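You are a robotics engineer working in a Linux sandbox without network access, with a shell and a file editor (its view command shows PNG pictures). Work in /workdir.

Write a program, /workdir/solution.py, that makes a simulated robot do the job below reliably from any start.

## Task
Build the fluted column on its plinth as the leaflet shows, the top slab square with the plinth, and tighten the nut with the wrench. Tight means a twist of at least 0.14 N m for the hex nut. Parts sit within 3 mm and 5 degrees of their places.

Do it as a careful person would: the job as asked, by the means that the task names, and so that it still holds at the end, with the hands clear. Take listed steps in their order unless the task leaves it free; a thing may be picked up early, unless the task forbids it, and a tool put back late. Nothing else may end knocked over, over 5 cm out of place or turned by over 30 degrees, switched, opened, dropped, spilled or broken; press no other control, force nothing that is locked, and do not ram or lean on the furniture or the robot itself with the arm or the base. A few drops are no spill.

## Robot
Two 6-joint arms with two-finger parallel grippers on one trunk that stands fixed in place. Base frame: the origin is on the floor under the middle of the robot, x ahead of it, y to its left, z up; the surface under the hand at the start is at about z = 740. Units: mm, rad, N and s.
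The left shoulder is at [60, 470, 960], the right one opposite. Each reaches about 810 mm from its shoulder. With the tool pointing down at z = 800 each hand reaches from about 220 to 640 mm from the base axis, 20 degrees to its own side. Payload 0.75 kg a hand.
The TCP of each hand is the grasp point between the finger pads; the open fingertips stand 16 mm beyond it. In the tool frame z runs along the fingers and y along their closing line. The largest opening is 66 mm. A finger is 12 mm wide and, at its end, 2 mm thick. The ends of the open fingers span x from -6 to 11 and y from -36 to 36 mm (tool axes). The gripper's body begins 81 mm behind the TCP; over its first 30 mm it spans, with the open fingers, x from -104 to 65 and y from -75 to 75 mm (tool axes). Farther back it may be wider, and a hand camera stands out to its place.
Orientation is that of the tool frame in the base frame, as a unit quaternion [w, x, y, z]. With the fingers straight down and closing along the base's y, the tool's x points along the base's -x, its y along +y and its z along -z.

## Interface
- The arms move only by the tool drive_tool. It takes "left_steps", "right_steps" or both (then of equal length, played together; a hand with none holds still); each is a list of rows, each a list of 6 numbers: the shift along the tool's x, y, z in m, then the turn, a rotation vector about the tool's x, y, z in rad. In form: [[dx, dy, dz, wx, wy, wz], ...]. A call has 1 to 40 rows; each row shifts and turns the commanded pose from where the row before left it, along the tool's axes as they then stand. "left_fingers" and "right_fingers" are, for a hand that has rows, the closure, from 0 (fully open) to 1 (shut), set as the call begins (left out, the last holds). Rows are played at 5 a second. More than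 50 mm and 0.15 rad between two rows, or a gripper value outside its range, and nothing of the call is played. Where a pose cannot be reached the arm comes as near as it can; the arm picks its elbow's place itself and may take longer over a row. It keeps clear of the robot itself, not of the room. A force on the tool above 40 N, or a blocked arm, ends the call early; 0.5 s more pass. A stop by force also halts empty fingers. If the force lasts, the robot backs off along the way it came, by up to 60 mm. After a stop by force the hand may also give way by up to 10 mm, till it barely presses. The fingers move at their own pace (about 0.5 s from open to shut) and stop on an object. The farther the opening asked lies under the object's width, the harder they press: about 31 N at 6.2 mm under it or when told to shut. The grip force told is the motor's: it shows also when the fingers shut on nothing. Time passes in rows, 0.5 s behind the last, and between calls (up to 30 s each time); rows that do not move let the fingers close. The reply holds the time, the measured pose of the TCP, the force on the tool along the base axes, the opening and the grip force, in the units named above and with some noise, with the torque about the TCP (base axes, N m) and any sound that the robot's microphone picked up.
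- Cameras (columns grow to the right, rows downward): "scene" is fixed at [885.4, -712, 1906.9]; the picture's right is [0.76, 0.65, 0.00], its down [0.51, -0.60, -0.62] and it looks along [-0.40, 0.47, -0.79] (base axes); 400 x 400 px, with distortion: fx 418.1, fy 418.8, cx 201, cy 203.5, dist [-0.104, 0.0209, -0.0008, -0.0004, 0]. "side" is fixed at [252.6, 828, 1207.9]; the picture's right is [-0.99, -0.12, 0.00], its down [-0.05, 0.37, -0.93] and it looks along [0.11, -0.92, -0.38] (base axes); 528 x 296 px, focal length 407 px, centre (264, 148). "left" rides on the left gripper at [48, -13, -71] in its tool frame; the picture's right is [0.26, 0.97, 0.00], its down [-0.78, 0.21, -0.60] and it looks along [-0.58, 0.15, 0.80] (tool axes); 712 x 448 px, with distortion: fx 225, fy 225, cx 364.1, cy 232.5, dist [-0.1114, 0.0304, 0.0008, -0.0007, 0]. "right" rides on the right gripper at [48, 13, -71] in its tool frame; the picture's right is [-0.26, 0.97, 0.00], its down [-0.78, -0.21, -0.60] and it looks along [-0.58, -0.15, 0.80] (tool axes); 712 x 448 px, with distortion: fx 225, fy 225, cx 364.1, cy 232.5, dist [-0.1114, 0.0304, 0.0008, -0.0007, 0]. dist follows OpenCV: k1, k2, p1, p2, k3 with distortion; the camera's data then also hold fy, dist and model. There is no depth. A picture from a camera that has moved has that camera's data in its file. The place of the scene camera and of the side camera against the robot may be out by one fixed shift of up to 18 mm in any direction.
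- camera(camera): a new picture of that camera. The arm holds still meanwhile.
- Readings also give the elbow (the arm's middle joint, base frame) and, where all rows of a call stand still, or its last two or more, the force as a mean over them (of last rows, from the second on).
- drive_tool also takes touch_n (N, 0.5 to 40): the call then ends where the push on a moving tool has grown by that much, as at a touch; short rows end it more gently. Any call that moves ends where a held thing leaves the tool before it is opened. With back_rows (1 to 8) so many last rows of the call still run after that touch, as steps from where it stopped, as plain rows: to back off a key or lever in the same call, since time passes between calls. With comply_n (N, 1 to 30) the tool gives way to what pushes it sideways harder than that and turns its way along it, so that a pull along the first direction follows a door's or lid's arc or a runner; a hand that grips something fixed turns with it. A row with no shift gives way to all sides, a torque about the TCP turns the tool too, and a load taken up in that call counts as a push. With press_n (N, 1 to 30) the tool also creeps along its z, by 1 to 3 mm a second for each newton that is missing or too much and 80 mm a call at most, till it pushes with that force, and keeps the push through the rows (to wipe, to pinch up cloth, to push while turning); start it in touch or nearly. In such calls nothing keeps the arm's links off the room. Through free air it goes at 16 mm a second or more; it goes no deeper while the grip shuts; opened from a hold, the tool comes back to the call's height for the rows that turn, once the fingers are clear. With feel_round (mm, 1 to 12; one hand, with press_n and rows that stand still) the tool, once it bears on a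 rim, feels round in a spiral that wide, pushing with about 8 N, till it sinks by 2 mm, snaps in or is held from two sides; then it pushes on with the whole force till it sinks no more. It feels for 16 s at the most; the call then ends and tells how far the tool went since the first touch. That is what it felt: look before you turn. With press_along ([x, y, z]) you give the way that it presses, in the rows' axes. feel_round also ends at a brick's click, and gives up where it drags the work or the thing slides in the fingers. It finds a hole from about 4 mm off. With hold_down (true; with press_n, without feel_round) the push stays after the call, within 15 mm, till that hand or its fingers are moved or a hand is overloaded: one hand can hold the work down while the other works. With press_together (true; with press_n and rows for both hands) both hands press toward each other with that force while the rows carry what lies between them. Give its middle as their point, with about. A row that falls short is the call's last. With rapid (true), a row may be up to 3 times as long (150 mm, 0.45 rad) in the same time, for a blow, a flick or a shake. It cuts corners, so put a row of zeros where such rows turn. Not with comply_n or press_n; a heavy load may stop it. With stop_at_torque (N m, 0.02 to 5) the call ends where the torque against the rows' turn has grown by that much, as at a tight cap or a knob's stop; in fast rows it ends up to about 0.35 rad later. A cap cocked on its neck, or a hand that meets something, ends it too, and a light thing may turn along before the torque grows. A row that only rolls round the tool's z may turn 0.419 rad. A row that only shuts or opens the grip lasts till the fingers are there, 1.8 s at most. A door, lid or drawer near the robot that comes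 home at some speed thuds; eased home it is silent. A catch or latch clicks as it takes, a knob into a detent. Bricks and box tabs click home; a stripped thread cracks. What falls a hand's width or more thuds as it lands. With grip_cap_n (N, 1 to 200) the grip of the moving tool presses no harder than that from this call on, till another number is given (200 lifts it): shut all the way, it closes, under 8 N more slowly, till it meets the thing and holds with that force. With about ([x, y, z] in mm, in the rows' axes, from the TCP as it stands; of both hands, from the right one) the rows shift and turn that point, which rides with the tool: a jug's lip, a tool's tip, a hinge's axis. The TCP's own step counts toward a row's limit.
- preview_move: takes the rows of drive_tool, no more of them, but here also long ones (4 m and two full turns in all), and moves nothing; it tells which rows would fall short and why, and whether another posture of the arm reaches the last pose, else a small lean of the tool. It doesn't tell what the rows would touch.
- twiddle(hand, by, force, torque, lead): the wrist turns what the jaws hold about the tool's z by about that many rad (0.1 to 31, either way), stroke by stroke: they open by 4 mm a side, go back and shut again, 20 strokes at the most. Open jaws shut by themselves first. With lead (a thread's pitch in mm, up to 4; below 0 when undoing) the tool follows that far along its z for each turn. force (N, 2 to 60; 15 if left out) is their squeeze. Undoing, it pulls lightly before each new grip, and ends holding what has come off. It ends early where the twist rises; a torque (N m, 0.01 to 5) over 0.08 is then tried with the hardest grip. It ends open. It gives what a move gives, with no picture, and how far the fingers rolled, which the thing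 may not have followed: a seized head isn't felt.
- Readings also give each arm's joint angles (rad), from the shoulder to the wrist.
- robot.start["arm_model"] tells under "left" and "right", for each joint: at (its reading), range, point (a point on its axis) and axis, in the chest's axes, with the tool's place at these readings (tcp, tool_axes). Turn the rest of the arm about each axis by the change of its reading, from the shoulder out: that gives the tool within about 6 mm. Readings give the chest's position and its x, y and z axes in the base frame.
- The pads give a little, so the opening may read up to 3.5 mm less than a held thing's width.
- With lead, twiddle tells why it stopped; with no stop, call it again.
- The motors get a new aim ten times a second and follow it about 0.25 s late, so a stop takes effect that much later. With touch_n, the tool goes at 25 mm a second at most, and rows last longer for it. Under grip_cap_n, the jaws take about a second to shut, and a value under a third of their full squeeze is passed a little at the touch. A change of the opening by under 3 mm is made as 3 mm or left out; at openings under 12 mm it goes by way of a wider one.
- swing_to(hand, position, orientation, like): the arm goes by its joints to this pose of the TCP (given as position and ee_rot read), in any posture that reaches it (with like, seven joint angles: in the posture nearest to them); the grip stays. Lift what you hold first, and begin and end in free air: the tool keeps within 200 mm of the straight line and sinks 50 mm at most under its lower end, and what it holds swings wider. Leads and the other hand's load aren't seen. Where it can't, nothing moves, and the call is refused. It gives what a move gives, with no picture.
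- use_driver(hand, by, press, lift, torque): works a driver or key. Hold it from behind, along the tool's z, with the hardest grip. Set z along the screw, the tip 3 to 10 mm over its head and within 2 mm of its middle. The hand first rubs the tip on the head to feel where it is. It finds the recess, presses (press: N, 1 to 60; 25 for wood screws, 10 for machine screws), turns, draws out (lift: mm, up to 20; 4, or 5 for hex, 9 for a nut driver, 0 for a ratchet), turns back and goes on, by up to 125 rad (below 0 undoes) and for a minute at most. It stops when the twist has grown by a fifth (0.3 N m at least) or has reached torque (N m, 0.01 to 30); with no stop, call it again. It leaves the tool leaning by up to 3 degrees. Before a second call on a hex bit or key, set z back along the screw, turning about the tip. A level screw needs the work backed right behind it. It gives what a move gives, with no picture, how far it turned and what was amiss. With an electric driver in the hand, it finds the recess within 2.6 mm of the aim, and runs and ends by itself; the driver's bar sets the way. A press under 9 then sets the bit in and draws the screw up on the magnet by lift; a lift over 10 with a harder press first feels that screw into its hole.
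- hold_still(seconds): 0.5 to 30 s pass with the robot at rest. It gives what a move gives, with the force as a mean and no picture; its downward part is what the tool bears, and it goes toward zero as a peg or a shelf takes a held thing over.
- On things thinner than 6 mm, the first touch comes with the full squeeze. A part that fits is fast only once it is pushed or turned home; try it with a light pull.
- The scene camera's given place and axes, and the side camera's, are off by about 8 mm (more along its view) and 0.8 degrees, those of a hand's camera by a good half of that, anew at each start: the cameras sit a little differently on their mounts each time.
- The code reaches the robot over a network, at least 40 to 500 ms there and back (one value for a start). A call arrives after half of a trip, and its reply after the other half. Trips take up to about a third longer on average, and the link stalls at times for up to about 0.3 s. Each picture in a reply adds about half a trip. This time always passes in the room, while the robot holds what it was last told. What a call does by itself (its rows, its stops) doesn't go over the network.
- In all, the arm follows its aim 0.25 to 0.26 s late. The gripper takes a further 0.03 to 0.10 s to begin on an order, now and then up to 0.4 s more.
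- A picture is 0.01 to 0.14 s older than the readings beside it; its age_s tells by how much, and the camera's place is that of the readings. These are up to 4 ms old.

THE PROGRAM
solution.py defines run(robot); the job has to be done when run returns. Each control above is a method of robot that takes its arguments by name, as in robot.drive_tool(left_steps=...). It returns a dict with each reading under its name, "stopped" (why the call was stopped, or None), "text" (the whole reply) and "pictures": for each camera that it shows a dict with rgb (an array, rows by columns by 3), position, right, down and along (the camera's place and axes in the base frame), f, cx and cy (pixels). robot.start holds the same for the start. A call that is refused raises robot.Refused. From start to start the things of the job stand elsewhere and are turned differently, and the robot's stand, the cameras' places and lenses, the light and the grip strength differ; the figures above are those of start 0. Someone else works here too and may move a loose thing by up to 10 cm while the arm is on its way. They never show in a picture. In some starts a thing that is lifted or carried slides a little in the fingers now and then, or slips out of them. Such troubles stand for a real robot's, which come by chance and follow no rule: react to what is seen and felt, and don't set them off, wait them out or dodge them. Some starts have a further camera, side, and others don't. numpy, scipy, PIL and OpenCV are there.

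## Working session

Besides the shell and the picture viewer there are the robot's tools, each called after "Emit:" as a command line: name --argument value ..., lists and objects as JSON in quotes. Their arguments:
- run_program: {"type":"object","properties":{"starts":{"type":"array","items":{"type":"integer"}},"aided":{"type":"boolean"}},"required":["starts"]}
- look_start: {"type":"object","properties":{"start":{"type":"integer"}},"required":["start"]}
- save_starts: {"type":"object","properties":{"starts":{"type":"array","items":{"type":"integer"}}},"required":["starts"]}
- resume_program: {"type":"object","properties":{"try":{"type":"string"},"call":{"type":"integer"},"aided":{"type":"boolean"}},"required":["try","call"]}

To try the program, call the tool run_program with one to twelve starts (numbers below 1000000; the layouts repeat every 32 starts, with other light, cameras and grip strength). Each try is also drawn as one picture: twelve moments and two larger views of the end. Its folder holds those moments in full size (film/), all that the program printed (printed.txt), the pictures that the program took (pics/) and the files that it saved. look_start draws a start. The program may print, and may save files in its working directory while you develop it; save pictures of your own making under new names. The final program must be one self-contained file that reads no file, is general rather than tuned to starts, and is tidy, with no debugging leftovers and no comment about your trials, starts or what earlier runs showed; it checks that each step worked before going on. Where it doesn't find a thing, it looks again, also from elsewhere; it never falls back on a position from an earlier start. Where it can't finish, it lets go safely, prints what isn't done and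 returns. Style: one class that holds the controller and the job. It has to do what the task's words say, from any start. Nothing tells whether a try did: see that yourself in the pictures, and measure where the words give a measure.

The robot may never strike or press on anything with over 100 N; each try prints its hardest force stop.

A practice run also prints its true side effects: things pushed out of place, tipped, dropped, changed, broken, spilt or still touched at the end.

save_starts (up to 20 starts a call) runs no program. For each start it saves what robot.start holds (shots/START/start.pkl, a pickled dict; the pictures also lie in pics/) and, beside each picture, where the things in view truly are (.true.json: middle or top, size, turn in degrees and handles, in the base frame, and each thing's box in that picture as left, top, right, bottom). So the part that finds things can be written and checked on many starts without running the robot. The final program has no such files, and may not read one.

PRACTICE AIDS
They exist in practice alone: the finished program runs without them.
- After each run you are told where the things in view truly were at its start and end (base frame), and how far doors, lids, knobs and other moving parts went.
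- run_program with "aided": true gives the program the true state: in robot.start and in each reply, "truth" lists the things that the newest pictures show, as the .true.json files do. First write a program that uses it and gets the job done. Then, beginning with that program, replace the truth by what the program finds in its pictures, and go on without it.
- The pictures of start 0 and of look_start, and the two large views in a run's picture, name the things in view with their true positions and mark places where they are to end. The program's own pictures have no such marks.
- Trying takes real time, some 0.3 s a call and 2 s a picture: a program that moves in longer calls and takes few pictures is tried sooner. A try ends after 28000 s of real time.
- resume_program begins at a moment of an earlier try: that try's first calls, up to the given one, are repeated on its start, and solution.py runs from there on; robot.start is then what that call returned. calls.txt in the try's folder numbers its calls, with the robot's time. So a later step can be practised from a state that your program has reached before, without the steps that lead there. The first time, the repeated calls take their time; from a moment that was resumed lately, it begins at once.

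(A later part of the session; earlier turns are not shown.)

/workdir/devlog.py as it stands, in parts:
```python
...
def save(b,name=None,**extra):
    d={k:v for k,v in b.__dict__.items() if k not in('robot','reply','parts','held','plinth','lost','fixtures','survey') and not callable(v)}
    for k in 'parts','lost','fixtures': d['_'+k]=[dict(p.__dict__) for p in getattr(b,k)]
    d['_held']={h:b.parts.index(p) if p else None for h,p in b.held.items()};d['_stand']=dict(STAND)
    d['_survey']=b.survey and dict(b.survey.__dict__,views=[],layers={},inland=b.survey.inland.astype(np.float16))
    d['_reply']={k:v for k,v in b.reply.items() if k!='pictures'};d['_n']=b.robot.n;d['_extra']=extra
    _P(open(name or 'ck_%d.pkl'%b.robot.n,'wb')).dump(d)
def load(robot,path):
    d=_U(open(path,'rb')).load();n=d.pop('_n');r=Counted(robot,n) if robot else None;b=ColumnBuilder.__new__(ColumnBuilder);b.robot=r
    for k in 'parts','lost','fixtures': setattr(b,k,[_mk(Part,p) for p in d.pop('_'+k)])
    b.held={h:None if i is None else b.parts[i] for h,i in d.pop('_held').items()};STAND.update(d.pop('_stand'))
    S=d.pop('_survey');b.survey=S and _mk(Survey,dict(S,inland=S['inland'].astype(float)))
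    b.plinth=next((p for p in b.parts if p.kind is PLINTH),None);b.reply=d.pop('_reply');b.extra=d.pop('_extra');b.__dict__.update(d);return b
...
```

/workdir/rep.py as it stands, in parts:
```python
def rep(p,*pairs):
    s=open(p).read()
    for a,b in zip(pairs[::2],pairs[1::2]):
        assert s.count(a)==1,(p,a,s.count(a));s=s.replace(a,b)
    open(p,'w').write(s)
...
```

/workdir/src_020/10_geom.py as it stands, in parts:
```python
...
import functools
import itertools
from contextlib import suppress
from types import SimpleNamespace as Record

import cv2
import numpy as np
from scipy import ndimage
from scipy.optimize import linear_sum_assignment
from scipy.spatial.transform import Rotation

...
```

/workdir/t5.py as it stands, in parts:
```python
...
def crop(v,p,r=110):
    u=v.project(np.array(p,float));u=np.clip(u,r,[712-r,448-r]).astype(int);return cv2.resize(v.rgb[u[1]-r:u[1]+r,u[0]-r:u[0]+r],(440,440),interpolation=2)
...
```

```bash
cd /workdir && nproc; env | grep -i "thread"; cat wd.py | head -30; sed -n 983,992p solution.py; sed -n 476,492p solution.py; cat x19.py; ls runs | tail -3; python3 -c "
import numpy as np; np.show_config()" 2>/dev/null | grep -i -A3 '"blas"' | head -8
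```

```text
2
import threading as _th, os as _os, sys as _sys, time as _tm, faulthandler as _fh
def _watch(limit=WD_LIMIT):
    _tm.sleep(limit); print('WATCHDOG', flush=True); _fh.dump_traceback(_sys.__stderr__); _os._exit(3)
_th.Thread(target=_watch, daemon=True).start()
    """The cells of the highest peaks, so far apart at least."""
    image, cells, reach = image.copy(), [], int(apart / CELL)
    while len(cells) < count and image.max() > least:
        cells.append(np.unravel_index(image.argmax(), image.shape))
        cv2.circle(image, (int(cells[-1][1]), int(cells[-1][0])), reach, 0, -1)
    return cells


def stencil(mesh, pose):
    """A filter for the mesh's shape from above, against a narrow band round it."""

def shorten(path, is_free, rng):
    for attempt in range(16):
        k = 0
        while attempt % 5 == 0 and k < len(path) - 2:
            if is_free(path[k], path[k + 2]):
                del path[k + 1]
            else:
                k += 1
        if len(path) == 2:
            break
        k, share = rng.integers(1, len(path) - 1), rng.uniform(0.2, 0.8)
        corner = path[k] + (path[k - 1] * share + path[k + 1] * (1 - share) - path[k]) * rng.uniform(0.1, 0.6, 6)
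        if is_free(path[k - 1], corner) and is_free(corner, path[k + 1]):
            path[k] = corner
    return path

def run(robot):
    r=Counted(robot);r.cap=2250;b=ColumnBuilder(r);b.G=np.eye(4);job_spies();print(os.getcwd())
    adv=ColumnBuilder.advance
    def g(b):
        try: adv(b)
        except Trouble: raise
        except Exception: print(traceback.format_exc());raise
    ColumnBuilder.advance=g
    guarded(b,b.build)
019_start233
019_start234
019_start235
    "blas": {
      "name": "scipy-openblas",
      "found": true,
      "version": "0.3.30",
```

```bash
cd /workdir && python3 - <<'EOF'
from rep import *
rep('src/10_geom.py', '''import itertools
from contextlib import suppress
from types import SimpleNamespace as Record

import cv2
''', '''import itertools
import os
from contextlib import suppress
from types import SimpleNamespace as Record

os.environ["OPENBLAS_NUM_THREADS"] = "1"

import cv2
''')
EOF
python3 build.py final && python3 -c "import solution; print(solution.MOST_SECONDS)" && rm -rf src_020 && cp -r src src_020 && cp solution.py final_020.py
```

```text
2492 lines
2800
```

Emit:
run_program --starts '[236,237,238,239,240,241,242,243,244,245,246,247]'

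```text
start 236: the program ran to its end; ended at 1537 s after 784 calls; force stops 0; side effects: none; picture: runs/020_start236/film.png
truly, at the start (base frame, mm): fluted stave middle [686.0, 200.0, 821.0], turned -177.0 degrees; fluted stave middle [483.0, 432.0, 821.0], turned -41.0 degrees; fluted stave middle [401.0, 404.0, 821.0], turned 159.0 degrees; fluted stave middle [520.0, 328.0, 821.0], turned 177.0 degrees; fluted stave middle [321.0, 79.0, 821.0], turned 20.0 degrees; fluted stave middle [210.0, 290.0, 821.0], turned -50.0 degrees; fluted stave middle [557.0, -45.0, 821.0], turned -26.0 degrees; fluted stave middle [282.0, 217.0, 826.0], turned -14.0 degrees; base ring middle [247.0, -139.0, 750.0], turned 88.0 degrees; thin neck ring middle [296.0, -348.0, 745.0], turned 12.0 degrees; flared ring middle [417.0, -61.0, 748.0], turned -26.0 degrees; square top slab middle [459.0, -265.0, 747.0], turned 66.0 degrees; steel strap middle [340.0, -102.0, 742.0], turned 92.0 degrees; hex nut middle [283.0, 143.0, 748.0], turned -111.0 degrees; spanner middle [235.0, 140.0, 759.0], turned -90.0 degrees; column plinth middle [415.0, 90.0, 845.0], turned -90.0 degrees
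truly, at the end (base frame, mm): fluted stave middle [414.0, 54.0, 849.0], turned -93.0 degrees; fluted stave middle [380.0, 90.0, 849.0], turned 179.0 degrees; fluted stave middle [441.0, 114.0, 849.0], turned 44.0 degrees; fluted stave middle [389.0, 64.0, 849.0], turned -137.0 degrees; fluted stave middle [390.0, 115.0, 849.0], turned 134.0 degrees; fluted stave middle [450.0, 89.0, 849.0], turned -1.0 degrees; fluted stave middle [440.0, 64.0, 849.0], turned -48.0 degrees; fluted stave middle [416.0, 125.0, 849.0], turned 89.0 degrees; base ring middle [415.0, 89.0, 774.0], turned 55.0 degrees; thin neck ring middle [415.0, 89.0, 898.0], turned -59.0 degrees; flared ring middle [415.0, 89.0, 911.0], turned -62.0 degrees; square top slab middle [414.0, 88.0, 926.0], turned 178.0 degrees; steel strap middle [414.0, 89.0, 935.0], turned 86.0 degrees; spanner middle [237.0, 141.0, 759.0], turned -90.0 degrees
At 127 s: fit the base ring.
At 193 s: fit the stave.
At 238 s: fit the stave.
At 274 s: fit the stave.
At 316 s: fit the stave.
At 366 s: fit the stave.
At 404 s: fit the stave.
At 464 s: fit the stave.
At 504 s: fit the stave.
At 592 s: fit the neck ring.
At 653 s: fit the flared ring.
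At 728 s: fit the top slab.
At 786 s: fit the strap.
At 843 s: fit the nut.
At 938 s: run the nut down.
At 1348 s: tighten the nut.
At 1494 s: put the spanner back.
The column is built and its nut is tight.

start 237: the program ran to its end; ended at 2697 s after 1592 calls; force stops 0; side effects: none; picture: runs/020_start237/film.png
truly, at the start (base frame, mm): fluted stave middle [645.0, 226.0, 821.0], turned -12.0 degrees; fluted stave middle [454.0, 154.0, 821.0], turned -54.0 degrees; fluted stave middle [268.0, 354.0, 821.0], turned 12.0 degrees; fluted stave middle [589.0, 90.0, 821.0], turned 133.0 degrees; fluted stave middle [262.0, 293.0, 821.0], turned 91.0 degrees; fluted stave middle [599.0, 140.0, 821.0], turned -82.0 degrees; fluted stave middle [582.0, 21.0, 821.0], turned -17.0 degrees; fluted stave middle [501.0, 157.0, 821.0], turned 147.0 degrees; base ring middle [332.0, -173.0, 750.0], turned 19.0 degrees; thin neck ring middle [338.0, -399.0, 745.0], turned -77.0 degrees; flared ring middle [481.0, -161.0, 748.0], turned -176.0 degrees; square top slab middle [510.0, -392.0, 747.0], turned -79.0 degrees; steel strap middle [350.0, 147.0, 756.0], turned -99.0 degrees; hex nut middle [331.0, 16.0, 748.0], turned -81.0 degrees; column plinth middle [465.0, 40.0, 845.0], turned -90.0 degrees; spanner middle [285.0, 90.0, 759.0], turned -90.0 degrees
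truly, at the end (base frame, mm): fluted stave middle [428.0, 65.0, 853.0], turned 135.0 degrees; fluted stave middle [428.0, 15.0, 853.0], turned -135.0 degrees; fluted stave middle [418.0, 40.0, 851.0], turned 179.0 degrees; fluted stave middle [477.0, 14.0, 859.0], turned -47.0 degrees; fluted stave middle [478.0, 65.0, 859.0], turned 46.0 degrees; fluted stave middle [452.0, 4.0, 856.0], turned -91.0 degrees; fluted stave middle [489.0, 40.0, 861.0], turned 0.0 degrees; fluted stave middle [453.0, 76.0, 856.0], turned 90.0 degrees; base ring middle [463.0, 40.0, 782.0], turned -53.0 degrees; thin neck ring middle [447.0, 40.0, 904.0], turned -112.0 degrees; flared ring middle [445.0, 40.0, 917.0], turned -107.0 degrees; square top slab middle [443.0, 40.0, 932.0], turned -86.0 degrees; steel strap middle [442.0, 39.0, 942.0], turned -85.0 degrees; hex nut middle [441.0, 40.0, 947.0], turned -106.0 degrees
At 116 s: fit the base ring.
At 196 s: fit the stave.
At 231 s: fit the stave.
At 268 s: fit the stave.
At 307 s: fit the stave.
At 340 s: fit the stave.
At 377 s: fit the stave.
At 430 s: fit the stave.
At 520 s: fit the stave.
At 603 s: fit the neck ring.
At 654 s: fit the flared ring.
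At 710 s: fit the top slab.
At 760 s: fit the strap.
At 814 s: fit the nut.
Looking again, because the nut is not between the fingers.
At 977 s: fit the nut.
At 1050 s: run the nut down.
At 1570 s: tighten the nut.
Looking again, because the spanner does not go onto the nut.
At 1920 s: tighten the nut.
Looking again, because the left arm cannot reach that far.
At 2144 s: tighten the nut.
Looking again, because the left arm cannot reach that far.
Looking again, because no spanner is to be seen.
Looking again, because no spanner is to be seen.
Looking again, because no spanner is to be seen.
Looking again, because no spanner is to be seen.
Not done: tighten the nut, put the spanner back.

start 238: the program ran to its end; ended at 2840 s after 1599 calls; force stops 0; side effects: none; picture: runs/020_start238/film.png
truly, at the start (base frame, mm): fluted stave middle [545.0, 402.0, 821.0], turned 145.0 degrees; fluted stave middle [253.0, 339.0, 821.0], turned -75.0 degrees; fluted stave middle [598.0, 151.0, 821.0], turned 6.0 degrees; fluted stave middle [404.0, 421.0, 821.0], turned -33.0 degrees; fluted stave middle [240.0, 216.0, 821.0], turned -30.0 degrees; fluted stave middle [600.0, 271.0, 821.0], turned -41.0 degrees; fluted stave middle [231.0, -11.0, 821.0], turned -144.0 degrees; fluted stave middle [312.0, 419.0, 821.0], turned -47.0 degrees; base ring middle [318.0, -132.0, 750.0], turned -71.0 degrees; thin neck ring middle [370.0, -331.0, 745.0], turned 161.0 degrees; flared ring middle [489.0, -135.0, 748.0], turned 46.0 degrees; square top slab middle [538.0, -342.0, 747.0], turned -74.0 degrees; steel strap middle [573.0, -20.0, 742.0], turned -108.0 degrees; hex nut middle [327.0, 85.0, 748.0], turned -107.0 degrees; spanner middle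 [285.0, 90.0, 759.0], turned -90.0 degrees; column plinth middle [465.0, 40.0, 845.0], turned -90.0 degrees
truly, at the end (base frame, mm): fluted stave middle [490.0, 64.0, 849.0], turned 44.0 degrees; fluted stave middle [466.0, 75.0, 849.0], turned 88.0 degrees; fluted stave middle [500.0, 39.0, 849.0], turned 0.0 degrees; fluted stave middle [429.0, 41.0, 849.0], turned 178.0 degrees; fluted stave middle [489.0, 14.0, 849.0], turned -45.0 degrees; fluted stave middle [462.0, 4.0, 849.0], turned -91.0 degrees; fluted stave middle [440.0, 66.0, 849.0], turned 132.0 degrees; fluted stave middle [438.0, 16.0, 849.0], turned -137.0 degrees; base ring middle [464.0, 39.0, 774.0], turned 168.0 degrees; thin neck ring middle [465.0, 39.0, 898.0], turned 113.0 degrees; flared ring middle [465.0, 40.0, 911.0], turned 110.0 degrees; square top slab middle [465.0, 40.0, 926.0], turned -90.0 degrees; steel strap middle [465.0, 40.0, 935.0], turned -91.0 degrees; spanner middle [404.0, 88.0, 934.0], turned -40.0 degrees
At 120 s: fit the base ring.
Looking again, because the base ring is not where it was expected.
At 261 s: fit the base ring.
At 315 s: fit the stave.
At 362 s: fit the stave.
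At 402 s: fit the stave.
At 476 s: fit the stave.
At 535 s: fit the stave.
At 579 s: fit the stave.
At 623 s: fit the stave.
At 672 s: fit the stave.
Looking again, because the right arm cannot reach that far.
At 946 s: fit the stave.
At 1045 s: fit the neck ring.
At 1107 s: fit the flared ring.
At 1172 s: fit the top slab.
At 1246 s: fit the strap.
At 1300 s: fit the nut.
At 1376 s: run the nut down.
At 1691 s: tighten the nut.
Looking again, because the left arm cannot reach that far.
At 2042 s: tighten the nut.
Looking again, because the left arm was stopped: stopped in row 1 (left hand): the held thing left the tool; the commanded pose is now the measured one.
At 2232 s: tighten the nut.
Looking again, because the spanner is not to be seen in the hand.
Looking again, because no spanner is to be seen.
Looking again, because no spanner is to be seen.
At 2690 s: tighten the nut.
Looking again, because the spanner is not where it was expected.
At 2814 s: tighten the nut.
Looking again, because the spanner is not between the fingers.
Not done: tighten the nut, put the spanner back.

start 239: the program ran to its end; ended at 1881 s after 998 calls; force stops 0; side effects: none; picture: runs/020_start239/film.png
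truly, at the start (base frame, mm): fluted stave middle [411.0, 386.0, 821.0], turned 8.0 degrees; fluted stave middle [372.0, 63.0, 821.0], turned -137.0 degrees; fluted stave middle [566.0, 94.0, 821.0], turned -119.0 degrees; fluted stave middle [614.0, 26.0, 821.0], turned 28.0 degrees; fluted stave middle [491.0, 120.0, 821.0], turned -36.0 degrees; fluted stave middle [293.0, 262.0, 821.0], turned -123.0 degrees; fluted stave middle [262.0, 160.0, 821.0], turned -10.0 degrees; fluted stave middle [268.0, 213.0, 821.0], turned 154.0 degrees; base ring middle [294.0, -168.0, 750.0], turned -2.0 degrees; thin neck ring middle [392.0, -382.0, 745.0], turned 60.0 degrees; flared ring middle [496.0, -177.0, 748.0], turned -50.0 degrees; square top slab middle [588.0, -369.0, 747.0], turned 19.0 degrees; steel strap middle [602.0, 248.0, 742.0], turned 82.0 degrees; hex nut middle [343.0, -14.0, 748.0], turned -89.0 degrees; spanner middle [292.0, 41.0, 759.0], turned -89.0 degrees; column plinth middle [465.0, -10.0, 845.0], turned -90.0 degrees
truly, at the end (base frame, mm): fluted stave middle [466.0, 25.0, 849.0], turned 89.0 degrees; fluted stave middle [465.0, -45.0, 849.0], turned -91.0 degrees; fluted stave middle [430.0, -9.0, 849.0], turned 179.0 degrees; fluted stave middle [500.0, -10.0, 849.0], turned -1.0 degrees; fluted stave middle [490.0, 15.0, 849.0], turned 44.0 degrees; fluted stave middle [440.0, -35.0, 849.0], turned -136.0 degrees; fluted stave middle [490.0, -35.0, 849.0], turned -46.0 degrees; fluted stave middle [440.0, 16.0, 849.0], turned 134.0 degrees; base ring middle [465.0, -10.0, 774.0], turned -49.0 degrees; thin neck ring middle [465.0, -10.0, 898.0], turned 17.0 degrees; flared ring middle [465.0, -10.0, 911.0], turned 33.0 degrees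; square top slab middle [465.0, -10.0, 926.0], turned 89.0 degrees; steel strap middle [466.0, -11.0, 935.0], turned 89.0 degrees
At 130 s: fit the base ring.
At 204 s: fit the stave.
At 258 s: fit the stave.
At 299 s: fit the stave.
At 356 s: fit the stave.
At 404 s: fit the stave.
At 440 s: fit the stave.
At 482 s: fit the stave.
At 537 s: fit the stave.
At 603 s: fit the neck ring.
At 670 s: fit the flared ring.
At 745 s: fit the top slab.
At 804 s: fit the strap.
At 864 s: fit the nut.
At 1055 s: run the nut down.
At 1644 s: tighten the nut.
The column is built and its nut is tight.

start 240: the program ran to its end; ended at 1392 s after 750 calls; force stops 0; side effects: none; picture: runs/020_start240/film.png
truly, at the start (base frame, mm): fluted stave middle [572.0, 18.0, 821.0], turned -48.0 degrees; fluted stave middle [480.0, 409.0, 821.0], turned -99.0 degrees; fluted stave middle [388.0, 449.0, 821.0], turned 148.0 degrees; fluted stave middle [329.0, 163.0, 826.0], turned -14.0 degrees; fluted stave middle [381.0, 173.0, 821.0], turned -163.0 degrees; fluted stave middle [439.0, 147.0, 821.0], turned 67.0 degrees; fluted stave middle [583.0, 108.0, 821.0], turned 128.0 degrees; fluted stave middle [268.0, 206.0, 821.0], turned -124.0 degrees; base ring middle [308.0, -109.0, 750.0], turned -88.0 degrees; thin neck ring middle [340.0, -312.0, 745.0], turned 137.0 degrees; flared ring middle [505.0, -117.0, 748.0], turned 140.0 degrees; square top slab middle [506.0, -332.0, 747.0], turned -99.0 degrees; steel strap middle [446.0, -183.0, 742.0], turned 164.0 degrees; hex nut middle [338.0, 98.0, 748.0], turned -66.0 degrees; spanner middle [285.0, 90.0, 759.0], turned -90.0 degrees; column plinth middle [465.0, 40.0, 845.0], turned -90.0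 degrees
truly, at the end (base frame, mm): fluted stave middle [490.0, 15.0, 849.0], turned -46.0 degrees; fluted stave middle [440.0, 15.0, 849.0], turned -136.0 degrees; fluted stave middle [491.0, 65.0, 849.0], turned 44.0 degrees; fluted stave middle [501.0, 40.0, 849.0], turned -1.0 degrees; fluted stave middle [465.0, 4.0, 849.0], turned -91.0 degrees; fluted stave middle [466.0, 75.0, 849.0], turned 89.0 degrees; fluted stave middle [441.0, 66.0, 849.0], turned 133.0 degrees; fluted stave middle [431.0, 40.0, 849.0], turned 180.0 degrees; base ring middle [465.0, 40.0, 774.0], turned -163.0 degrees; thin neck ring middle [466.0, 40.0, 898.0], turned 76.0 degrees; flared ring middle [466.0, 40.0, 911.0], turned -149.0 degrees; square top slab middle [465.0, 40.0, 926.0], turned -91.0 degrees; steel strap middle [466.0, 41.0, 935.0], turned -90.0 degrees
At 124 s: fit the base ring.
At 184 s: fit the stave.
At 231 s: fit the stave.
At 262 s: fit the stave.
At 311 s: fit the stave.
At 349 s: fit the stave.
At 417 s: fit the stave.
At 467 s: fit the stave.
At 516 s: fit the stave.
At 603 s: fit the neck ring.
At 660 s: fit the flared ring.
At 726 s: fit the top slab.
At 785 s: fit the strap.
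At 858 s: fit the nut.
At 942 s: run the nut down.
At 1266 s: tighten the nut.
The column is built and its nut is tight.

start 241: the program ran to its end; ended at 1412 s after 753 calls; force stops 0; side effects: none; picture: runs/020_start241/film.png
truly, at the start (base frame, mm): fluted stave middle [410.0, 232.0, 821.0], turned -73.0 degrees; fluted stave middle [598.0, 348.0, 821.0], turned -6.0 degrees; fluted stave middle [500.0, 174.0, 821.0], turned -71.0 degrees; fluted stave middle [641.0, 174.0, 821.0], turned 176.0 degrees; fluted stave middle [236.0, 303.0, 821.0], turned -50.0 degrees; fluted stave middle [484.0, 231.0, 821.0], turned -3.0 degrees; fluted stave middle [383.0, 448.0, 821.0], turned 102.0 degrees; fluted stave middle [305.0, 450.0, 821.0], turned -160.0 degrees; base ring middle [341.0, -92.0, 750.0], turned 14.0 degrees; thin neck ring middle [348.0, -346.0, 745.0], turned 49.0 degrees; flared ring middle [537.0, -97.0, 748.0], turned 88.0 degrees; square top slab middle [531.0, -238.0, 747.0], turned 177.0 degrees; steel strap middle [579.0, 154.0, 742.0], turned 76.0 degrees; hex nut middle [338.0, 56.0, 752.0], turned -106.0 degrees; spanner middle [292.0, 123.0, 759.0], turned -88.0 degrees; column plinth middle [465.0, 90.0, 845.0], turned -90.0 degrees
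truly, at the end (base frame, mm): fluted stave middle [440.0, 64.0, 849.0], turned -136.0 degrees; fluted stave middle [500.0, 89.0, 849.0], turned -1.0 degrees; fluted stave middle [441.0, 115.0, 849.0], turned 134.0 degrees; fluted stave middle [490.0, 64.0, 849.0], turned -46.0 degrees; fluted stave middle [465.0, 54.0, 849.0], turned -91.0 degrees; fluted stave middle [490.0, 114.0, 849.0], turned 44.0 degrees; fluted stave middle [430.0, 90.0, 849.0], turned 179.0 degrees; fluted stave middle [466.0, 125.0, 849.0], turned 89.0 degrees; base ring middle [465.0, 89.0, 774.0], turned 111.0 degrees; thin neck ring middle [466.0, 89.0, 898.0], turned -15.0 degrees; flared ring middle [466.0, 89.0, 911.0], turned 142.0 degrees; square top slab middle [465.0, 89.0, 926.0], turned 179.0 degrees; steel strap middle [466.0, 89.0, 935.0], turned 89.0 degrees; spanner middle [292.0, 122.0, 759.0], turned -89.0 degrees
At 120 s: fit the base ring.
At 182 s: fit the stave.
At 265 s: fit the stave.
At 316 s: fit the stave.
At 371 s: fit the stave.
At 412 s: fit the stave.
At 451 s: fit the stave.
At 484 s: fit the stave.
At 534 s: fit the stave.
At 573 s: fit the neck ring.
At 629 s: fit the flared ring.
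At 688 s: fit the top slab.
At 739 s: fit the strap.
At 790 s: fit the nut.
At 939 s: run the nut down.
At 1253 s: tighten the nut.
The column is built and its nut is tight.

start 242: the program ran to its end; ended at 1496 s after 868 calls; force stops 0; side effects: none; picture: runs/020_start242/film.png
truly, at the start (base frame, mm): fluted stave middle [297.0, 380.0, 821.0], turned -152.0 degrees; fluted stave middle [638.0, 178.0, 821.0], turned 112.0 degrees; fluted stave middle [609.0, 386.0, 821.0], turned -27.0 degrees; fluted stave middle [721.0, 191.0, 821.0], turned 104.0 degrees; fluted stave middle [561.0, 35.0, 821.0], turned 50.0 degrees; fluted stave middle [535.0, 361.0, 821.0], turned -114.0 degrees; fluted stave middle [254.0, 251.0, 821.0], turned -147.0 degrees; fluted stave middle [412.0, 379.0, 821.0], turned -93.0 degrees; base ring middle [301.0, -126.0, 750.0], turned -98.0 degrees; thin neck ring middle [307.0, -296.0, 745.0], turned -15.0 degrees; flared ring middle [504.0, -138.0, 748.0], turned -177.0 degrees; square top slab middle [525.0, -301.0, 747.0], turned -159.0 degrees; steel strap middle [413.0, -87.0, 742.0], turned 3.0 degrees; hex nut middle [335.0, 93.0, 748.0], turned -92.0 degrees; spanner middle [285.0, 90.0, 759.0], turned -90.0 degrees; column plinth middle [465.0, 40.0, 845.0], turned -90.0 degrees
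truly, at the end (base frame, mm): fluted stave middle [465.0, 75.0, 849.0], turned 89.0 degrees; fluted stave middle [500.0, 39.0, 849.0], turned 0.0 degrees; fluted stave middle [464.0, 4.0, 849.0], turned -91.0 degrees; fluted stave middle [489.0, 14.0, 849.0], turned -46.0 degrees; fluted stave middle [490.0, 64.0, 849.0], turned 44.0 degrees; fluted stave middle [429.0, 41.0, 849.0], turned 179.0 degrees; fluted stave middle [440.0, 65.0, 849.0], turned 134.0 degrees; fluted stave middle [439.0, 15.0, 849.0], turned -136.0 degrees; base ring middle [465.0, 40.0, 774.0], turned -176.0 degrees; thin neck ring middle [465.0, 40.0, 898.0], turned -74.0 degrees; flared ring middle [465.0, 40.0, 911.0], turned -105.0 degrees; square top slab middle [464.0, 40.0, 926.0], turned -180.0 degrees; steel strap middle [464.0, 39.0, 935.0], turned 90.0 degrees; hex nut middle [465.0, 40.0, 941.0], turned -16.0 degrees
At 115 s: fit the base ring.
At 180 s: fit the stave.
At 223 s: fit the stave.
At 265 s: fit the stave.
At 307 s: fit the stave.
At 348 s: fit the stave.
At 382 s: fit the stave.
Could not fit the stave this time.
At 458 s: fit the stave.
At 551 s: fit the stave.
At 636 s: fit the stave.
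At 728 s: fit the neck ring.
At 793 s: fit the flared ring.
At 863 s: fit the top slab.
At 916 s: fit the strap.
At 965 s: fit the nut.
At 1076 s: run the nut down.
At 1370 s: tighten the nut.
The column is built and its nut is tight.

start 243: the program ran to its end; ended at 2616 s after 1480 calls; force stops 0; side effects: none; picture: runs/020_start243/film.png
truly, at the start (base frame, mm): fluted stave middle [315.0, 219.0, 821.0], turned 34.0 degrees; fluted stave middle [284.0, 157.0, 821.0], turned -136.0 degrees; fluted stave middle [536.0, 117.0, 821.0], turned 33.0 degrees; fluted stave middle [679.0, 328.0, 821.0], turned 4.0 degrees; fluted stave middle [280.0, -181.0, 746.0], turned 136.0 degrees; fluted stave middle [683.0, 262.0, 821.0], turned 156.0 degrees; fluted stave middle [491.0, 386.0, 821.0], turned 124.0 degrees; fluted stave middle [627.0, 94.0, 821.0], turned 82.0 degrees; base ring middle [429.0, -214.0, 750.0], turned 116.0 degrees; thin neck ring middle [343.0, -411.0, 745.0], turned 34.0 degrees; flared ring middle [610.0, -212.0, 748.0], turned 177.0 degrees; square top slab middle [493.0, -404.0, 747.0], turned -172.0 degrees; steel strap middle [392.0, 63.0, 757.0], turned 97.0 degrees; hex nut middle [390.0, -12.0, 748.0], turned -91.0 degrees; spanner middle [335.0, 40.0, 759.0], turned -90.0 degrees; column plinth middle [515.0, -10.0, 845.0], turned -90.0 degrees
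truly, at the end (base frame, mm): fluted stave middle [515.0, -45.0, 849.0], turned -91.0 degrees; fluted stave middle [490.0, -34.0, 849.0], turned -136.0 degrees; fluted stave middle [551.0, -10.0, 849.0], turned -1.0 degrees; fluted stave middle [491.0, 16.0, 849.0], turned 134.0 degrees; fluted stave middle [540.0, -35.0, 849.0], turned -46.0 degrees; fluted stave middle [480.0, -9.0, 849.0], turned 179.0 degrees; fluted stave middle [541.0, 15.0, 849.0], turned 44.0 degrees; fluted stave middle [516.0, 26.0, 849.0], turned 89.0 degrees; base ring middle [515.0, -10.0, 774.0], turned -174.0 degrees; thin neck ring middle [516.0, -9.0, 898.0], turned 139.0 degrees; flared ring middle [516.0, -9.0, 911.0], turned 145.0 degrees; square top slab middle [515.0, -10.0, 926.0], turned -88.0 degrees; steel strap middle [516.0, -9.0, 935.0], turned 93.0 degrees
At 120 s: fit the base ring.
At 190 s: fit the stave.
At 238 s: fit the stave.
Looking again, because the left arm was stopped: left hand out of reach, approached as far as the arm can.
At 485 s: fit the stave.
At 549 s: fit the stave.
At 591 s: fit the stave.
At 649 s: fit the stave.
Looking again, because the left arm was stopped: stopped in row 29 (left hand): the held thing left the tool; the commanded pose is now the measured one.
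At 805 s: fit the stave.
At 916 s: fit the stave.
Looking again, because the right arm was stopped: stopped in row 12 (right hand): the held thing left the tool; the commanded pose is now the measured one.
At 1062 s: fit the stave.
At 1147 s: fit the stave.
Looking again, because the stave did not stay where it was put.
At 1306 s: fit the stave.
At 1413 s: fit the stave.
At 1495 s: fit the neck ring.
At 1581 s: fit the flared ring.
At 1648 s: fit the top slab.
At 1699 s: fit the strap.
At 1760 s: fit the nut.
At 1898 s: run the nut down.
At 2453 s: tighten the nut.
The column is built and its nut is tight.

start 244: the program ran to its end; ended at 2856 s after 1547 calls; force stops 0; side effects: column plinth tipped; picture: runs/020_start244/film.png
truly, at the start (base frame, mm): fluted stave middle [591.0, 68.0, 821.0], turned 159.0 degrees; fluted stave middle [334.0, -36.0, 826.0], turned 108.0 degrees; fluted stave middle [400.0, 23.0, 821.0], turned 83.0 degrees; fluted stave middle [390.0, 250.0, 821.0], turned -142.0 degrees; fluted stave middle [275.0, 111.0, 821.0], turned -29.0 degrees; fluted stave middle [554.0, 13.0, 821.0], turned -48.0 degrees; fluted stave middle [460.0, 34.0, 821.0], turned 92.0 degrees; fluted stave middle [682.0, 131.0, 821.0], turned -131.0 degrees; base ring middle [294.0, -279.0, 750.0], turned -73.0 degrees; thin neck ring middle [317.0, -439.0, 745.0], turned 93.0 degrees; flared ring middle [503.0, -322.0, 748.0], turned 39.0 degrees; square top slab middle [480.0, -526.0, 747.0], turned -39.0 degrees; steel strap middle [453.0, -205.0, 742.0], turned 1.0 degrees; spanner middle [285.0, -60.0, 759.0], turned -90.0 degrees; column plinth middle [465.0, -110.0, 845.0], turned -90.0 degrees
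truly, at the end (base frame, mm): fluted stave middle [433.0, -265.0, 842.0], turned -102.0 degrees; fluted stave middle [433.0, -257.0, 770.0], turned 91.0 degrees; fluted stave middle [409.0, -255.0, 832.0], turned 166.0 degrees; fluted stave middle [400.0, -249.0, 807.0], turned 159.0 degrees; fluted stave middle [456.0, -267.0, 779.0], turned -14.0 degrees; fluted stave middle [466.0, -274.0, 806.0], turned -21.0 degrees; fluted stave middle [456.0, -273.0, 831.0], turned -27.0 degrees; fluted stave middle [410.0, -250.0, 782.0], turned 153.0 degrees; base ring middle [450.0, -217.0, 811.0], turned -30.0 degrees; thin neck ring middle [416.0, -307.0, 801.0], turned 151.0 degrees; flared ring middle [411.0, -319.0, 799.0], turned 179.0 degrees; square top slab middle [406.0, -333.0, 797.0], turned -111.0 degrees; steel strap middle [402.0, -341.0, 796.0], turned -102.0 degrees; column plinth middle [435.0, -258.0, 807.0], turned 77.0 degrees
At 123 s: fit the base ring.
At 183 s: fit the stave.
At 220 s: fit the stave.
At 254 s: fit the stave.
At 303 s: fit the stave.
At 343 s: fit the stave.
At 382 s: fit the stave.
At 429 s: fit the stave.
At 473 s: fit the stave.
At 524 s: fit the neck ring.
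At 584 s: fit the flared ring.
At 648 s: fit the top slab.
Looking again, because the right arm was stopped: stopped in row 5 (right hand): the held thing left the tool; the commanded pose is now the measured one.
At 797 s: fit the top slab.
At 850 s: fit the strap.
At 935 s: fit the nut.
At 1022 s: run the nut down.
At 1311 s: tighten the nut.
Looking again, because the spanner is not to be seen in the hand.
At 1579 s: tighten the nut.
Looking again, because the spanner does not go onto the nut.
At 1903 s: tighten the nut.
Looking again, because the spanner does not go onto the nut.
At 2187 s: tighten the nut.
Looking again, because the spanner does not go onto the nut.
At 2468 s: tighten the nut.
Looking again, because the spanner did not stay where it was put.
Looking again, because the plinth is not to be seen.
Looking again, because the plinth is not to be seen.
The column is built and its nut is tight.

start 245: the program ran to its end; ended at 1190 s after 752 calls; force stops 0; side effects: none; picture: runs/020_start245/film.png
truly, at the start (base frame, mm): fluted stave middle [340.0, 217.0, 821.0], turned 62.0 degrees; fluted stave middle [611.0, 102.0, 821.0], turned -150.0 degrees; fluted stave middle [218.0, 296.0, 821.0], turned 54.0 degrees; fluted stave middle [393.0, 214.0, 821.0], turned -159.0 degrees; fluted stave middle [361.0, -28.0, 821.0], turned 130.0 degrees; fluted stave middle [458.0, 234.0, 821.0], turned 103.0 degrees; fluted stave middle [558.0, 6.0, 821.0], turned -75.0 degrees; fluted stave middle [223.0, 412.0, 821.0], turned 137.0 degrees; base ring middle [318.0, -126.0, 750.0], turned 89.0 degrees; thin neck ring middle [283.0, -307.0, 745.0], turned -146.0 degrees; flared ring middle [475.0, -125.0, 748.0], turned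 121.0 degrees; square top slab middle [463.0, -328.0, 747.0], turned 132.0 degrees; steel strap middle [571.0, 294.0, 742.0], turned 117.0 degrees; hex nut middle [244.0, 43.0, 748.0], turned -86.0 degrees; column plinth middle [415.0, 90.0, 845.0], turned -90.0 degrees; spanner middle [252.0, 155.0, 759.0], turned -91.0 degrees
truly, at the end (base frame, mm): fluted stave middle [441.0, 115.0, 849.0], turned 44.0 degrees; fluted stave middle [415.0, 55.0, 849.0], turned -91.0 degrees; fluted stave middle [391.0, 116.0, 849.0], turned 133.0 degrees; fluted stave middle [416.0, 126.0, 849.0], turned 89.0 degrees; fluted stave middle [380.0, 91.0, 849.0], turned 179.0 degrees; fluted stave middle [451.0, 90.0, 849.0], turned 0.0 degrees; fluted stave middle [440.0, 65.0, 849.0], turned -46.0 degrees; fluted stave middle [389.0, 66.0, 849.0], turned -137.0 degrees; base ring middle [415.0, 90.0, 774.0], turned 29.0 degrees; thin neck ring middle [415.0, 90.0, 898.0], turned 138.0 degrees; flared ring middle [416.0, 91.0, 911.0], turned 173.0 degrees; square top slab middle [415.0, 90.0, 926.0], turned -90.0 degrees; steel strap middle [415.0, 91.0, 935.0], turned 90.0 degrees; spanner middle [253.0, 155.0, 759.0], turned -92.0 degrees
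At 103 s: fit the base ring.
At 162 s: fit the stave.
At 198 s: fit the stave.
At 229 s: fit the stave.
At 263 s: fit the stave.
At 302 s: fit the stave.
At 344 s: fit the stave.
At 390 s: fit the stave.
At 436 s: fit the stave.
At 474 s: fit the neck ring.
At 526 s: fit the flared ring.
At 586 s: fit the top slab.
At 634 s: fit the strap.
At 684 s: fit the nut.
At 746 s: run the nut down.
At 1036 s: tighten the nut.
The column is built and its nut is tight.

start 246: the program ran to its end; ended at 2099 s after 1261 calls; force stops 0; side effects: none; picture: runs/020_start246/film.png
truly, at the start (base frame, mm): fluted stave middle [595.0, 362.0, 821.0], turned -36.0 degrees; fluted stave middle [397.0, 152.0, 826.0], turned -7.0 degrees; fluted stave middle [760.0, 226.0, 821.0], turned 161.0 degrees; fluted stave middle [517.0, 420.0, 821.0], turned -76.0 degrees; fluted stave middle [321.0, 203.0, 821.0], turned 93.0 degrees; fluted stave middle [498.0, 162.0, 821.0], turned 73.0 degrees; fluted stave middle [394.0, 91.0, 826.0], turned -60.0 degrees; fluted stave middle [676.0, 41.0, 821.0], turned 36.0 degrees; base ring middle [367.0, -118.0, 750.0], turned 160.0 degrees; thin neck ring middle [437.0, -306.0, 745.0], turned 118.0 degrees; flared ring middle [545.0, -137.0, 748.0], turned 75.0 degrees; square top slab middle [599.0, -304.0, 747.0], turned -179.0 degrees; steel strap middle [617.0, 146.0, 742.0], turned -164.0 degrees; hex nut middle [373.0, -3.0, 752.0], turned -93.0 degrees; spanner middle [335.0, 90.0, 759.0], turned -90.0 degrees; column plinth middle [515.0, 40.0, 845.0], turned -90.0 degrees
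truly, at the end (base frame, mm): fluted stave middle [514.0, 4.0, 849.0], turned -91.0 degrees; fluted stave middle [541.0, 64.0, 849.0], turned 44.0 degrees; fluted stave middle [490.0, 65.0, 849.0], turned 134.0 degrees; fluted stave middle [480.0, 40.0, 849.0], turned 179.0 degrees; fluted stave middle [516.0, 75.0, 849.0], turned 89.0 degrees; fluted stave middle [489.0, 15.0, 849.0], turned -137.0 degrees; fluted stave middle [539.0, 14.0, 849.0], turned -46.0 degrees; fluted stave middle [550.0, 39.0, 849.0], turned 0.0 degrees; base ring middle [515.0, 40.0, 774.0], turned -133.0 degrees; thin neck ring middle [516.0, 39.0, 898.0], turned -122.0 degrees; flared ring middle [516.0, 39.0, 911.0], turned 173.0 degrees; square top slab middle [514.0, 40.0, 926.0], turned -89.0 degrees; steel strap middle [514.0, 39.0, 935.0], turned 91.0 degrees
At 111 s: fit the base ring.
At 175 s: fit the stave.
At 285 s: fit the stave.
At 320 s: fit the stave.
At 355 s: fit the stave.
At 396 s: fit the stave.
At 448 s: fit the stave.
At 495 s: fit the stave.
At 574 s: fit the stave.
At 656 s: fit the neck ring.
At 713 s: fit the flared ring.
At 894 s: fit the top slab.
Looking again, because the right arm cannot reach that far.
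At 1092 s: fit the top slab.
At 1146 s: fit the strap.
At 1206 s: fit the nut.
Looking again, because the nut is not where it was expected.
At 1342 s: fit the nut.
At 1406 s: run the nut down.
At 1929 s: tighten the nut.
The column is built and its nut is tight.

start 247: the program ran to its end; ended at 1835 s after 1143 calls; force stops 0; side effects: none; picture: runs/020_start247/film.png
truly, at the start (base frame, mm): fluted stave middle [419.0, 171.0, 821.0], turned 101.0 degrees; fluted stave middle [651.0, 257.0, 821.0], turned -156.0 degrees; fluted stave middle [336.0, 391.0, 821.0], turned 121.0 degrees; fluted stave middle [291.0, 264.0, 821.0], turned -114.0 degrees; fluted stave middle [357.0, 189.0, 821.0], turned 134.0 degrees; fluted stave middle [279.0, 351.0, 821.0], turned -131.0 degrees; fluted stave middle [626.0, 107.0, 821.0], turned 154.0 degrees; fluted stave middle [397.0, 427.0, 821.0], turned -149.0 degrees; base ring middle [350.0, -143.0, 750.0], turned 122.0 degrees; thin neck ring middle [328.0, -347.0, 745.0], turned -158.0 degrees; flared ring middle [570.0, -114.0, 748.0], turned 35.0 degrees; square top slab middle [562.0, -336.0, 747.0], turned 106.0 degrees; steel strap middle [530.0, 151.0, 742.0], turned 155.0 degrees; hex nut middle [322.0, -6.0, 748.0], turned -94.0 degrees; column plinth middle [465.0, 40.0, 845.0], turned -90.0 degrees; spanner middle [303.0, 105.0, 759.0], turned -90.0 degrees
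truly, at the end (base frame, mm): fluted stave middle [501.0, 39.0, 849.0], turned -1.0 degrees; fluted stave middle [464.0, 4.0, 849.0], turned -92.0 degrees; fluted stave middle [491.0, 64.0, 849.0], turned 44.0 degrees; fluted stave middle [441.0, 65.0, 849.0], turned 134.0 degrees; fluted stave middle [439.0, 15.0, 849.0], turned -137.0 degrees; fluted stave middle [466.0, 75.0, 849.0], turned 89.0 degrees; fluted stave middle [490.0, 14.0, 849.0], turned -46.0 degrees; fluted stave middle [430.0, 41.0, 849.0], turned 179.0 degrees; base ring middle [465.0, 40.0, 774.0], turned 171.0 degrees; thin neck ring middle [465.0, 39.0, 898.0], turned 147.0 degrees; flared ring middle [466.0, 39.0, 911.0], turned 25.0 degrees; square top slab middle [465.0, 39.0, 926.0], turned 91.0 degrees; steel strap middle [466.0, 41.0, 935.0], turned 91.0 degrees; hex nut middle [465.0, 40.0, 941.0], turned -140.0 degrees
At 103 s: fit the base ring.
At 160 s: fit the stave.
At 197 s: fit the stave.
At 229 s: fit the stave.
At 292 s: fit the stave.
At 334 s: fit the stave.
At 367 s: fit the stave.
At 403 s: fit the stave.
At 438 s: fit the stave.
At 521 s: fit the neck ring.
At 567 s: fit the flared ring.
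Looking again, because the right arm was stopped: stopped in row 6 (right hand): the held thing left the tool; the commanded pose is now the measured one.
At 688 s: fit the flared ring.
At 740 s: fit the top slab.
At 784 s: fit the strap.
Looking again, because the strap is not where it was expected.
At 901 s: fit the strap.
Looking again, because the left arm was stopped: stopped in row 12 (left hand): the held thing left the tool; the commanded pose is now the measured one.
At 1028 s: fit the strap.
At 1075 s: fit the nut.
Looking again, because the nut does not go onto the rod.
At 1349 s: fit the nut.
At 1413 s: run the nut down.
At 1728 s: tighten the nut.
The column is built and its nut is tight.
```

```bash
cd /workdir && for s in 236 237 238 239 240 241 242 243 244 245 246 247; do d=runs/020_start$s; echo $s $(ls $d/pics | grep -c png) $(stat -c %y $d/film.png | cut -c12-19) $(ls -t $d/pics | tail -1 | xargs -I{} stat -c %y $d/pics/{} | cut -c12-19) $(ls -t $d/pics | head -1 | xargs -I{} stat -c %y $d/pics/{} | cut -c12-19); done; ls runs/020_start237/pics | tail -4; head -c 700 runs/020_start237/pics/$(ls runs/020_start237/pics | grep json | tail -1); tail -3 runs/020_start237/calls.txt; ls runs/020_start237; cmp solution.py final_020.py
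```

```text
236 188 00:00:00 00:00:00 00:00:00
237 427 00:00:00 00:00:00 00:00:00
238 451 00:00:00 00:00:00 00:00:00
239 240 00:00:00 00:00:00 00:00:00
240 184 00:00:00 00:00:00 00:00:00
241 196 00:00:00 00:00:00 00:00:00
242 218 00:00:00 00:00:00 00:00:00
243 349 00:00:00 00:00:00 00:00:00
244 477 00:00:00 00:00:00 00:00:00
245 199 00:00:00 00:00:00 00:00:00
246 304 00:00:00 00:00:00 00:00:00
247 297 00:00:00 00:00:00 00:00:00
997_left.json
997_left.png
998_right.json
998_right.png
{"position": [552.3, -80.8, 1060.5], "right": [0.9292, -0.0301, -0.3682], "down": [-0.1838, -0.9023, -0.3899], "along": [-0.3205, 0.4299, -0.844], "f": 225.0, "cx": 364.1, "cy": 232.5, "fy": 225.0, "dist": [-0.1114, 0.0304, 0.0008, -0.0007, 0], "model": "radial", "age_s": 0.043}1590 2688.6 s drive_tool
1591 2695.6 s drive_tool
1592 2696.6 s drive_tool
calls.txt
film
film.png
pics
printed.txt
solution.py
```

View /workdir/runs/020_start237/film.png

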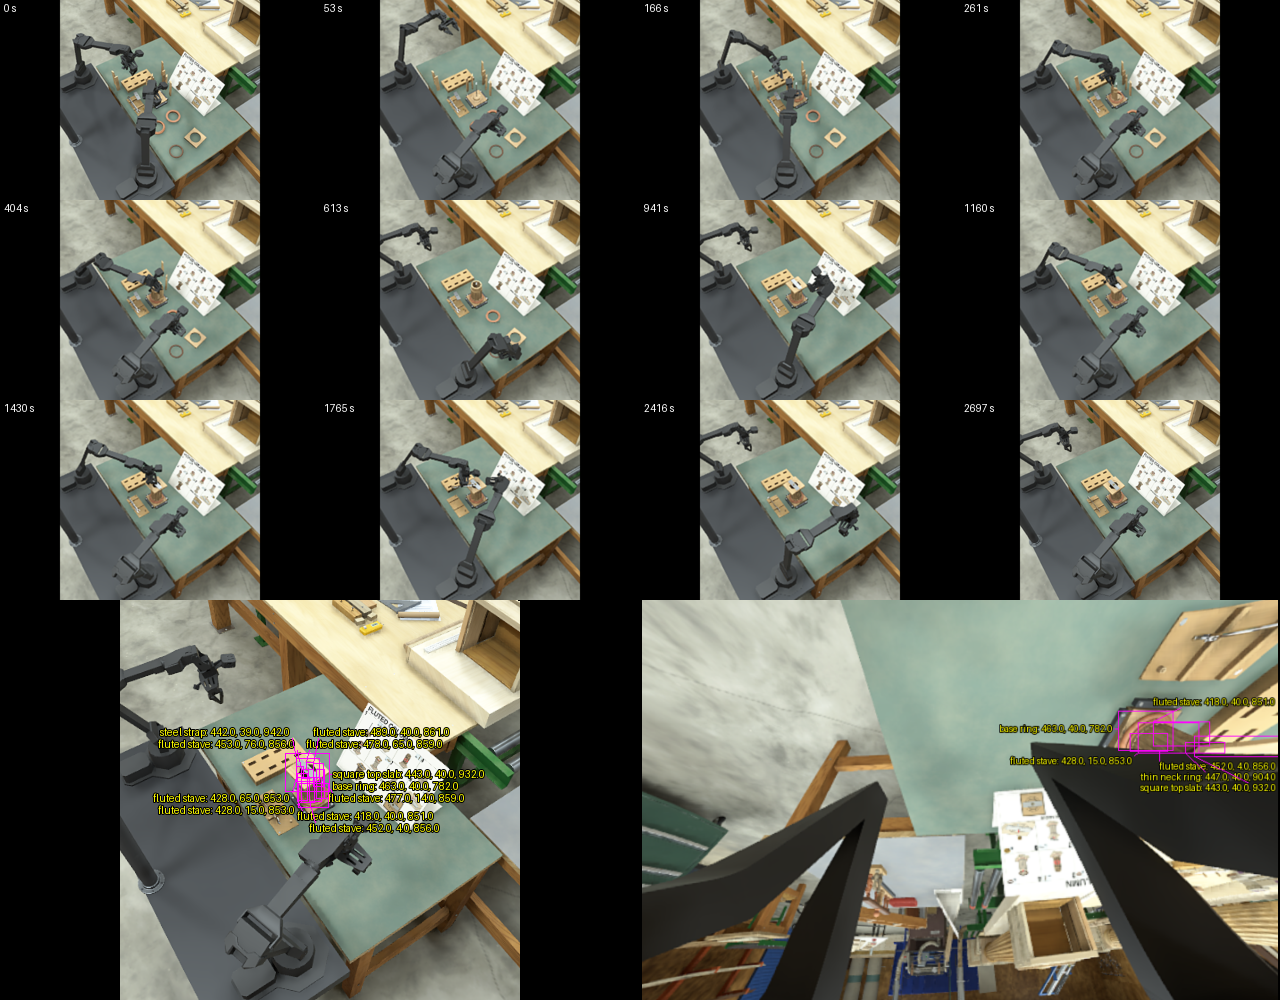

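```bash
cd /workdir && cat > m20.py <<'EOF'
import sys,glob,json,numpy as np,cv2
from PIL import Image,ImageDraw
s,t0,t1=sys.argv[1],float(sys.argv[2]),float(sys.argv[3]);P=np.array(eval(sys.argv[4]),float);d='runs/020_start'+s
T={int(l.split()[0]):float(l.split()[1]) for l in open(d+'/calls.txt') if l.split()[0].isdigit()}
F=sorted((int(f.split('/')[-1].split('_')[0]),f) for f in glob.glob(d+'/pics/*_[lr]*.png'))
F=[(n,f) for n,f in F if t0<=T.get(n,0)<=t1];tiles=[]
for n,f in F:
    c=json.load(open(f[:-3]+'json'));v=P-c['position'];x,y,z=(v@c[k] for k in('right','down','along'))
    if z<20 or np.linalg.norm(v)>300: continue
    r2=(x*x+y*y)/z/z;k=1-0.1114*r2+0.0304*r2*r2;u,w=c['cx']+225*k*x/z,c['cy']+225*k*y/z
    h=max(225*42/z,50);im=Image.open(f).convert('RGB').crop((int(u-h),int(w-h),int(u+h),int(w+h))).resize((190,190),Image.BICUBIC)
    ImageDraw.Draw(im).text((2,2),'%d %s %.0fs'%(n,f.split('_')[-1][0],T[n]),fill=(255,255,0));tiles.append(im)
tiles=tiles[:48];M=Image.new('RGB',(190*8,190*((len(tiles)+7)//8)))
for i,im in enumerate(tiles): M.paste(im,(190*(i%8),190*(i//8)))
M.save('v/m20_%s.png'%s);print(len(tiles))
EOF
python3 m20.py 237 1560 1830 "(465,40,941)"; python3 m20.py 238 1680 1960 "(465,40,941)"; python3 m20.py 244 1300 1500 "(465,-110,941)"
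```

```text
48
48
20
```

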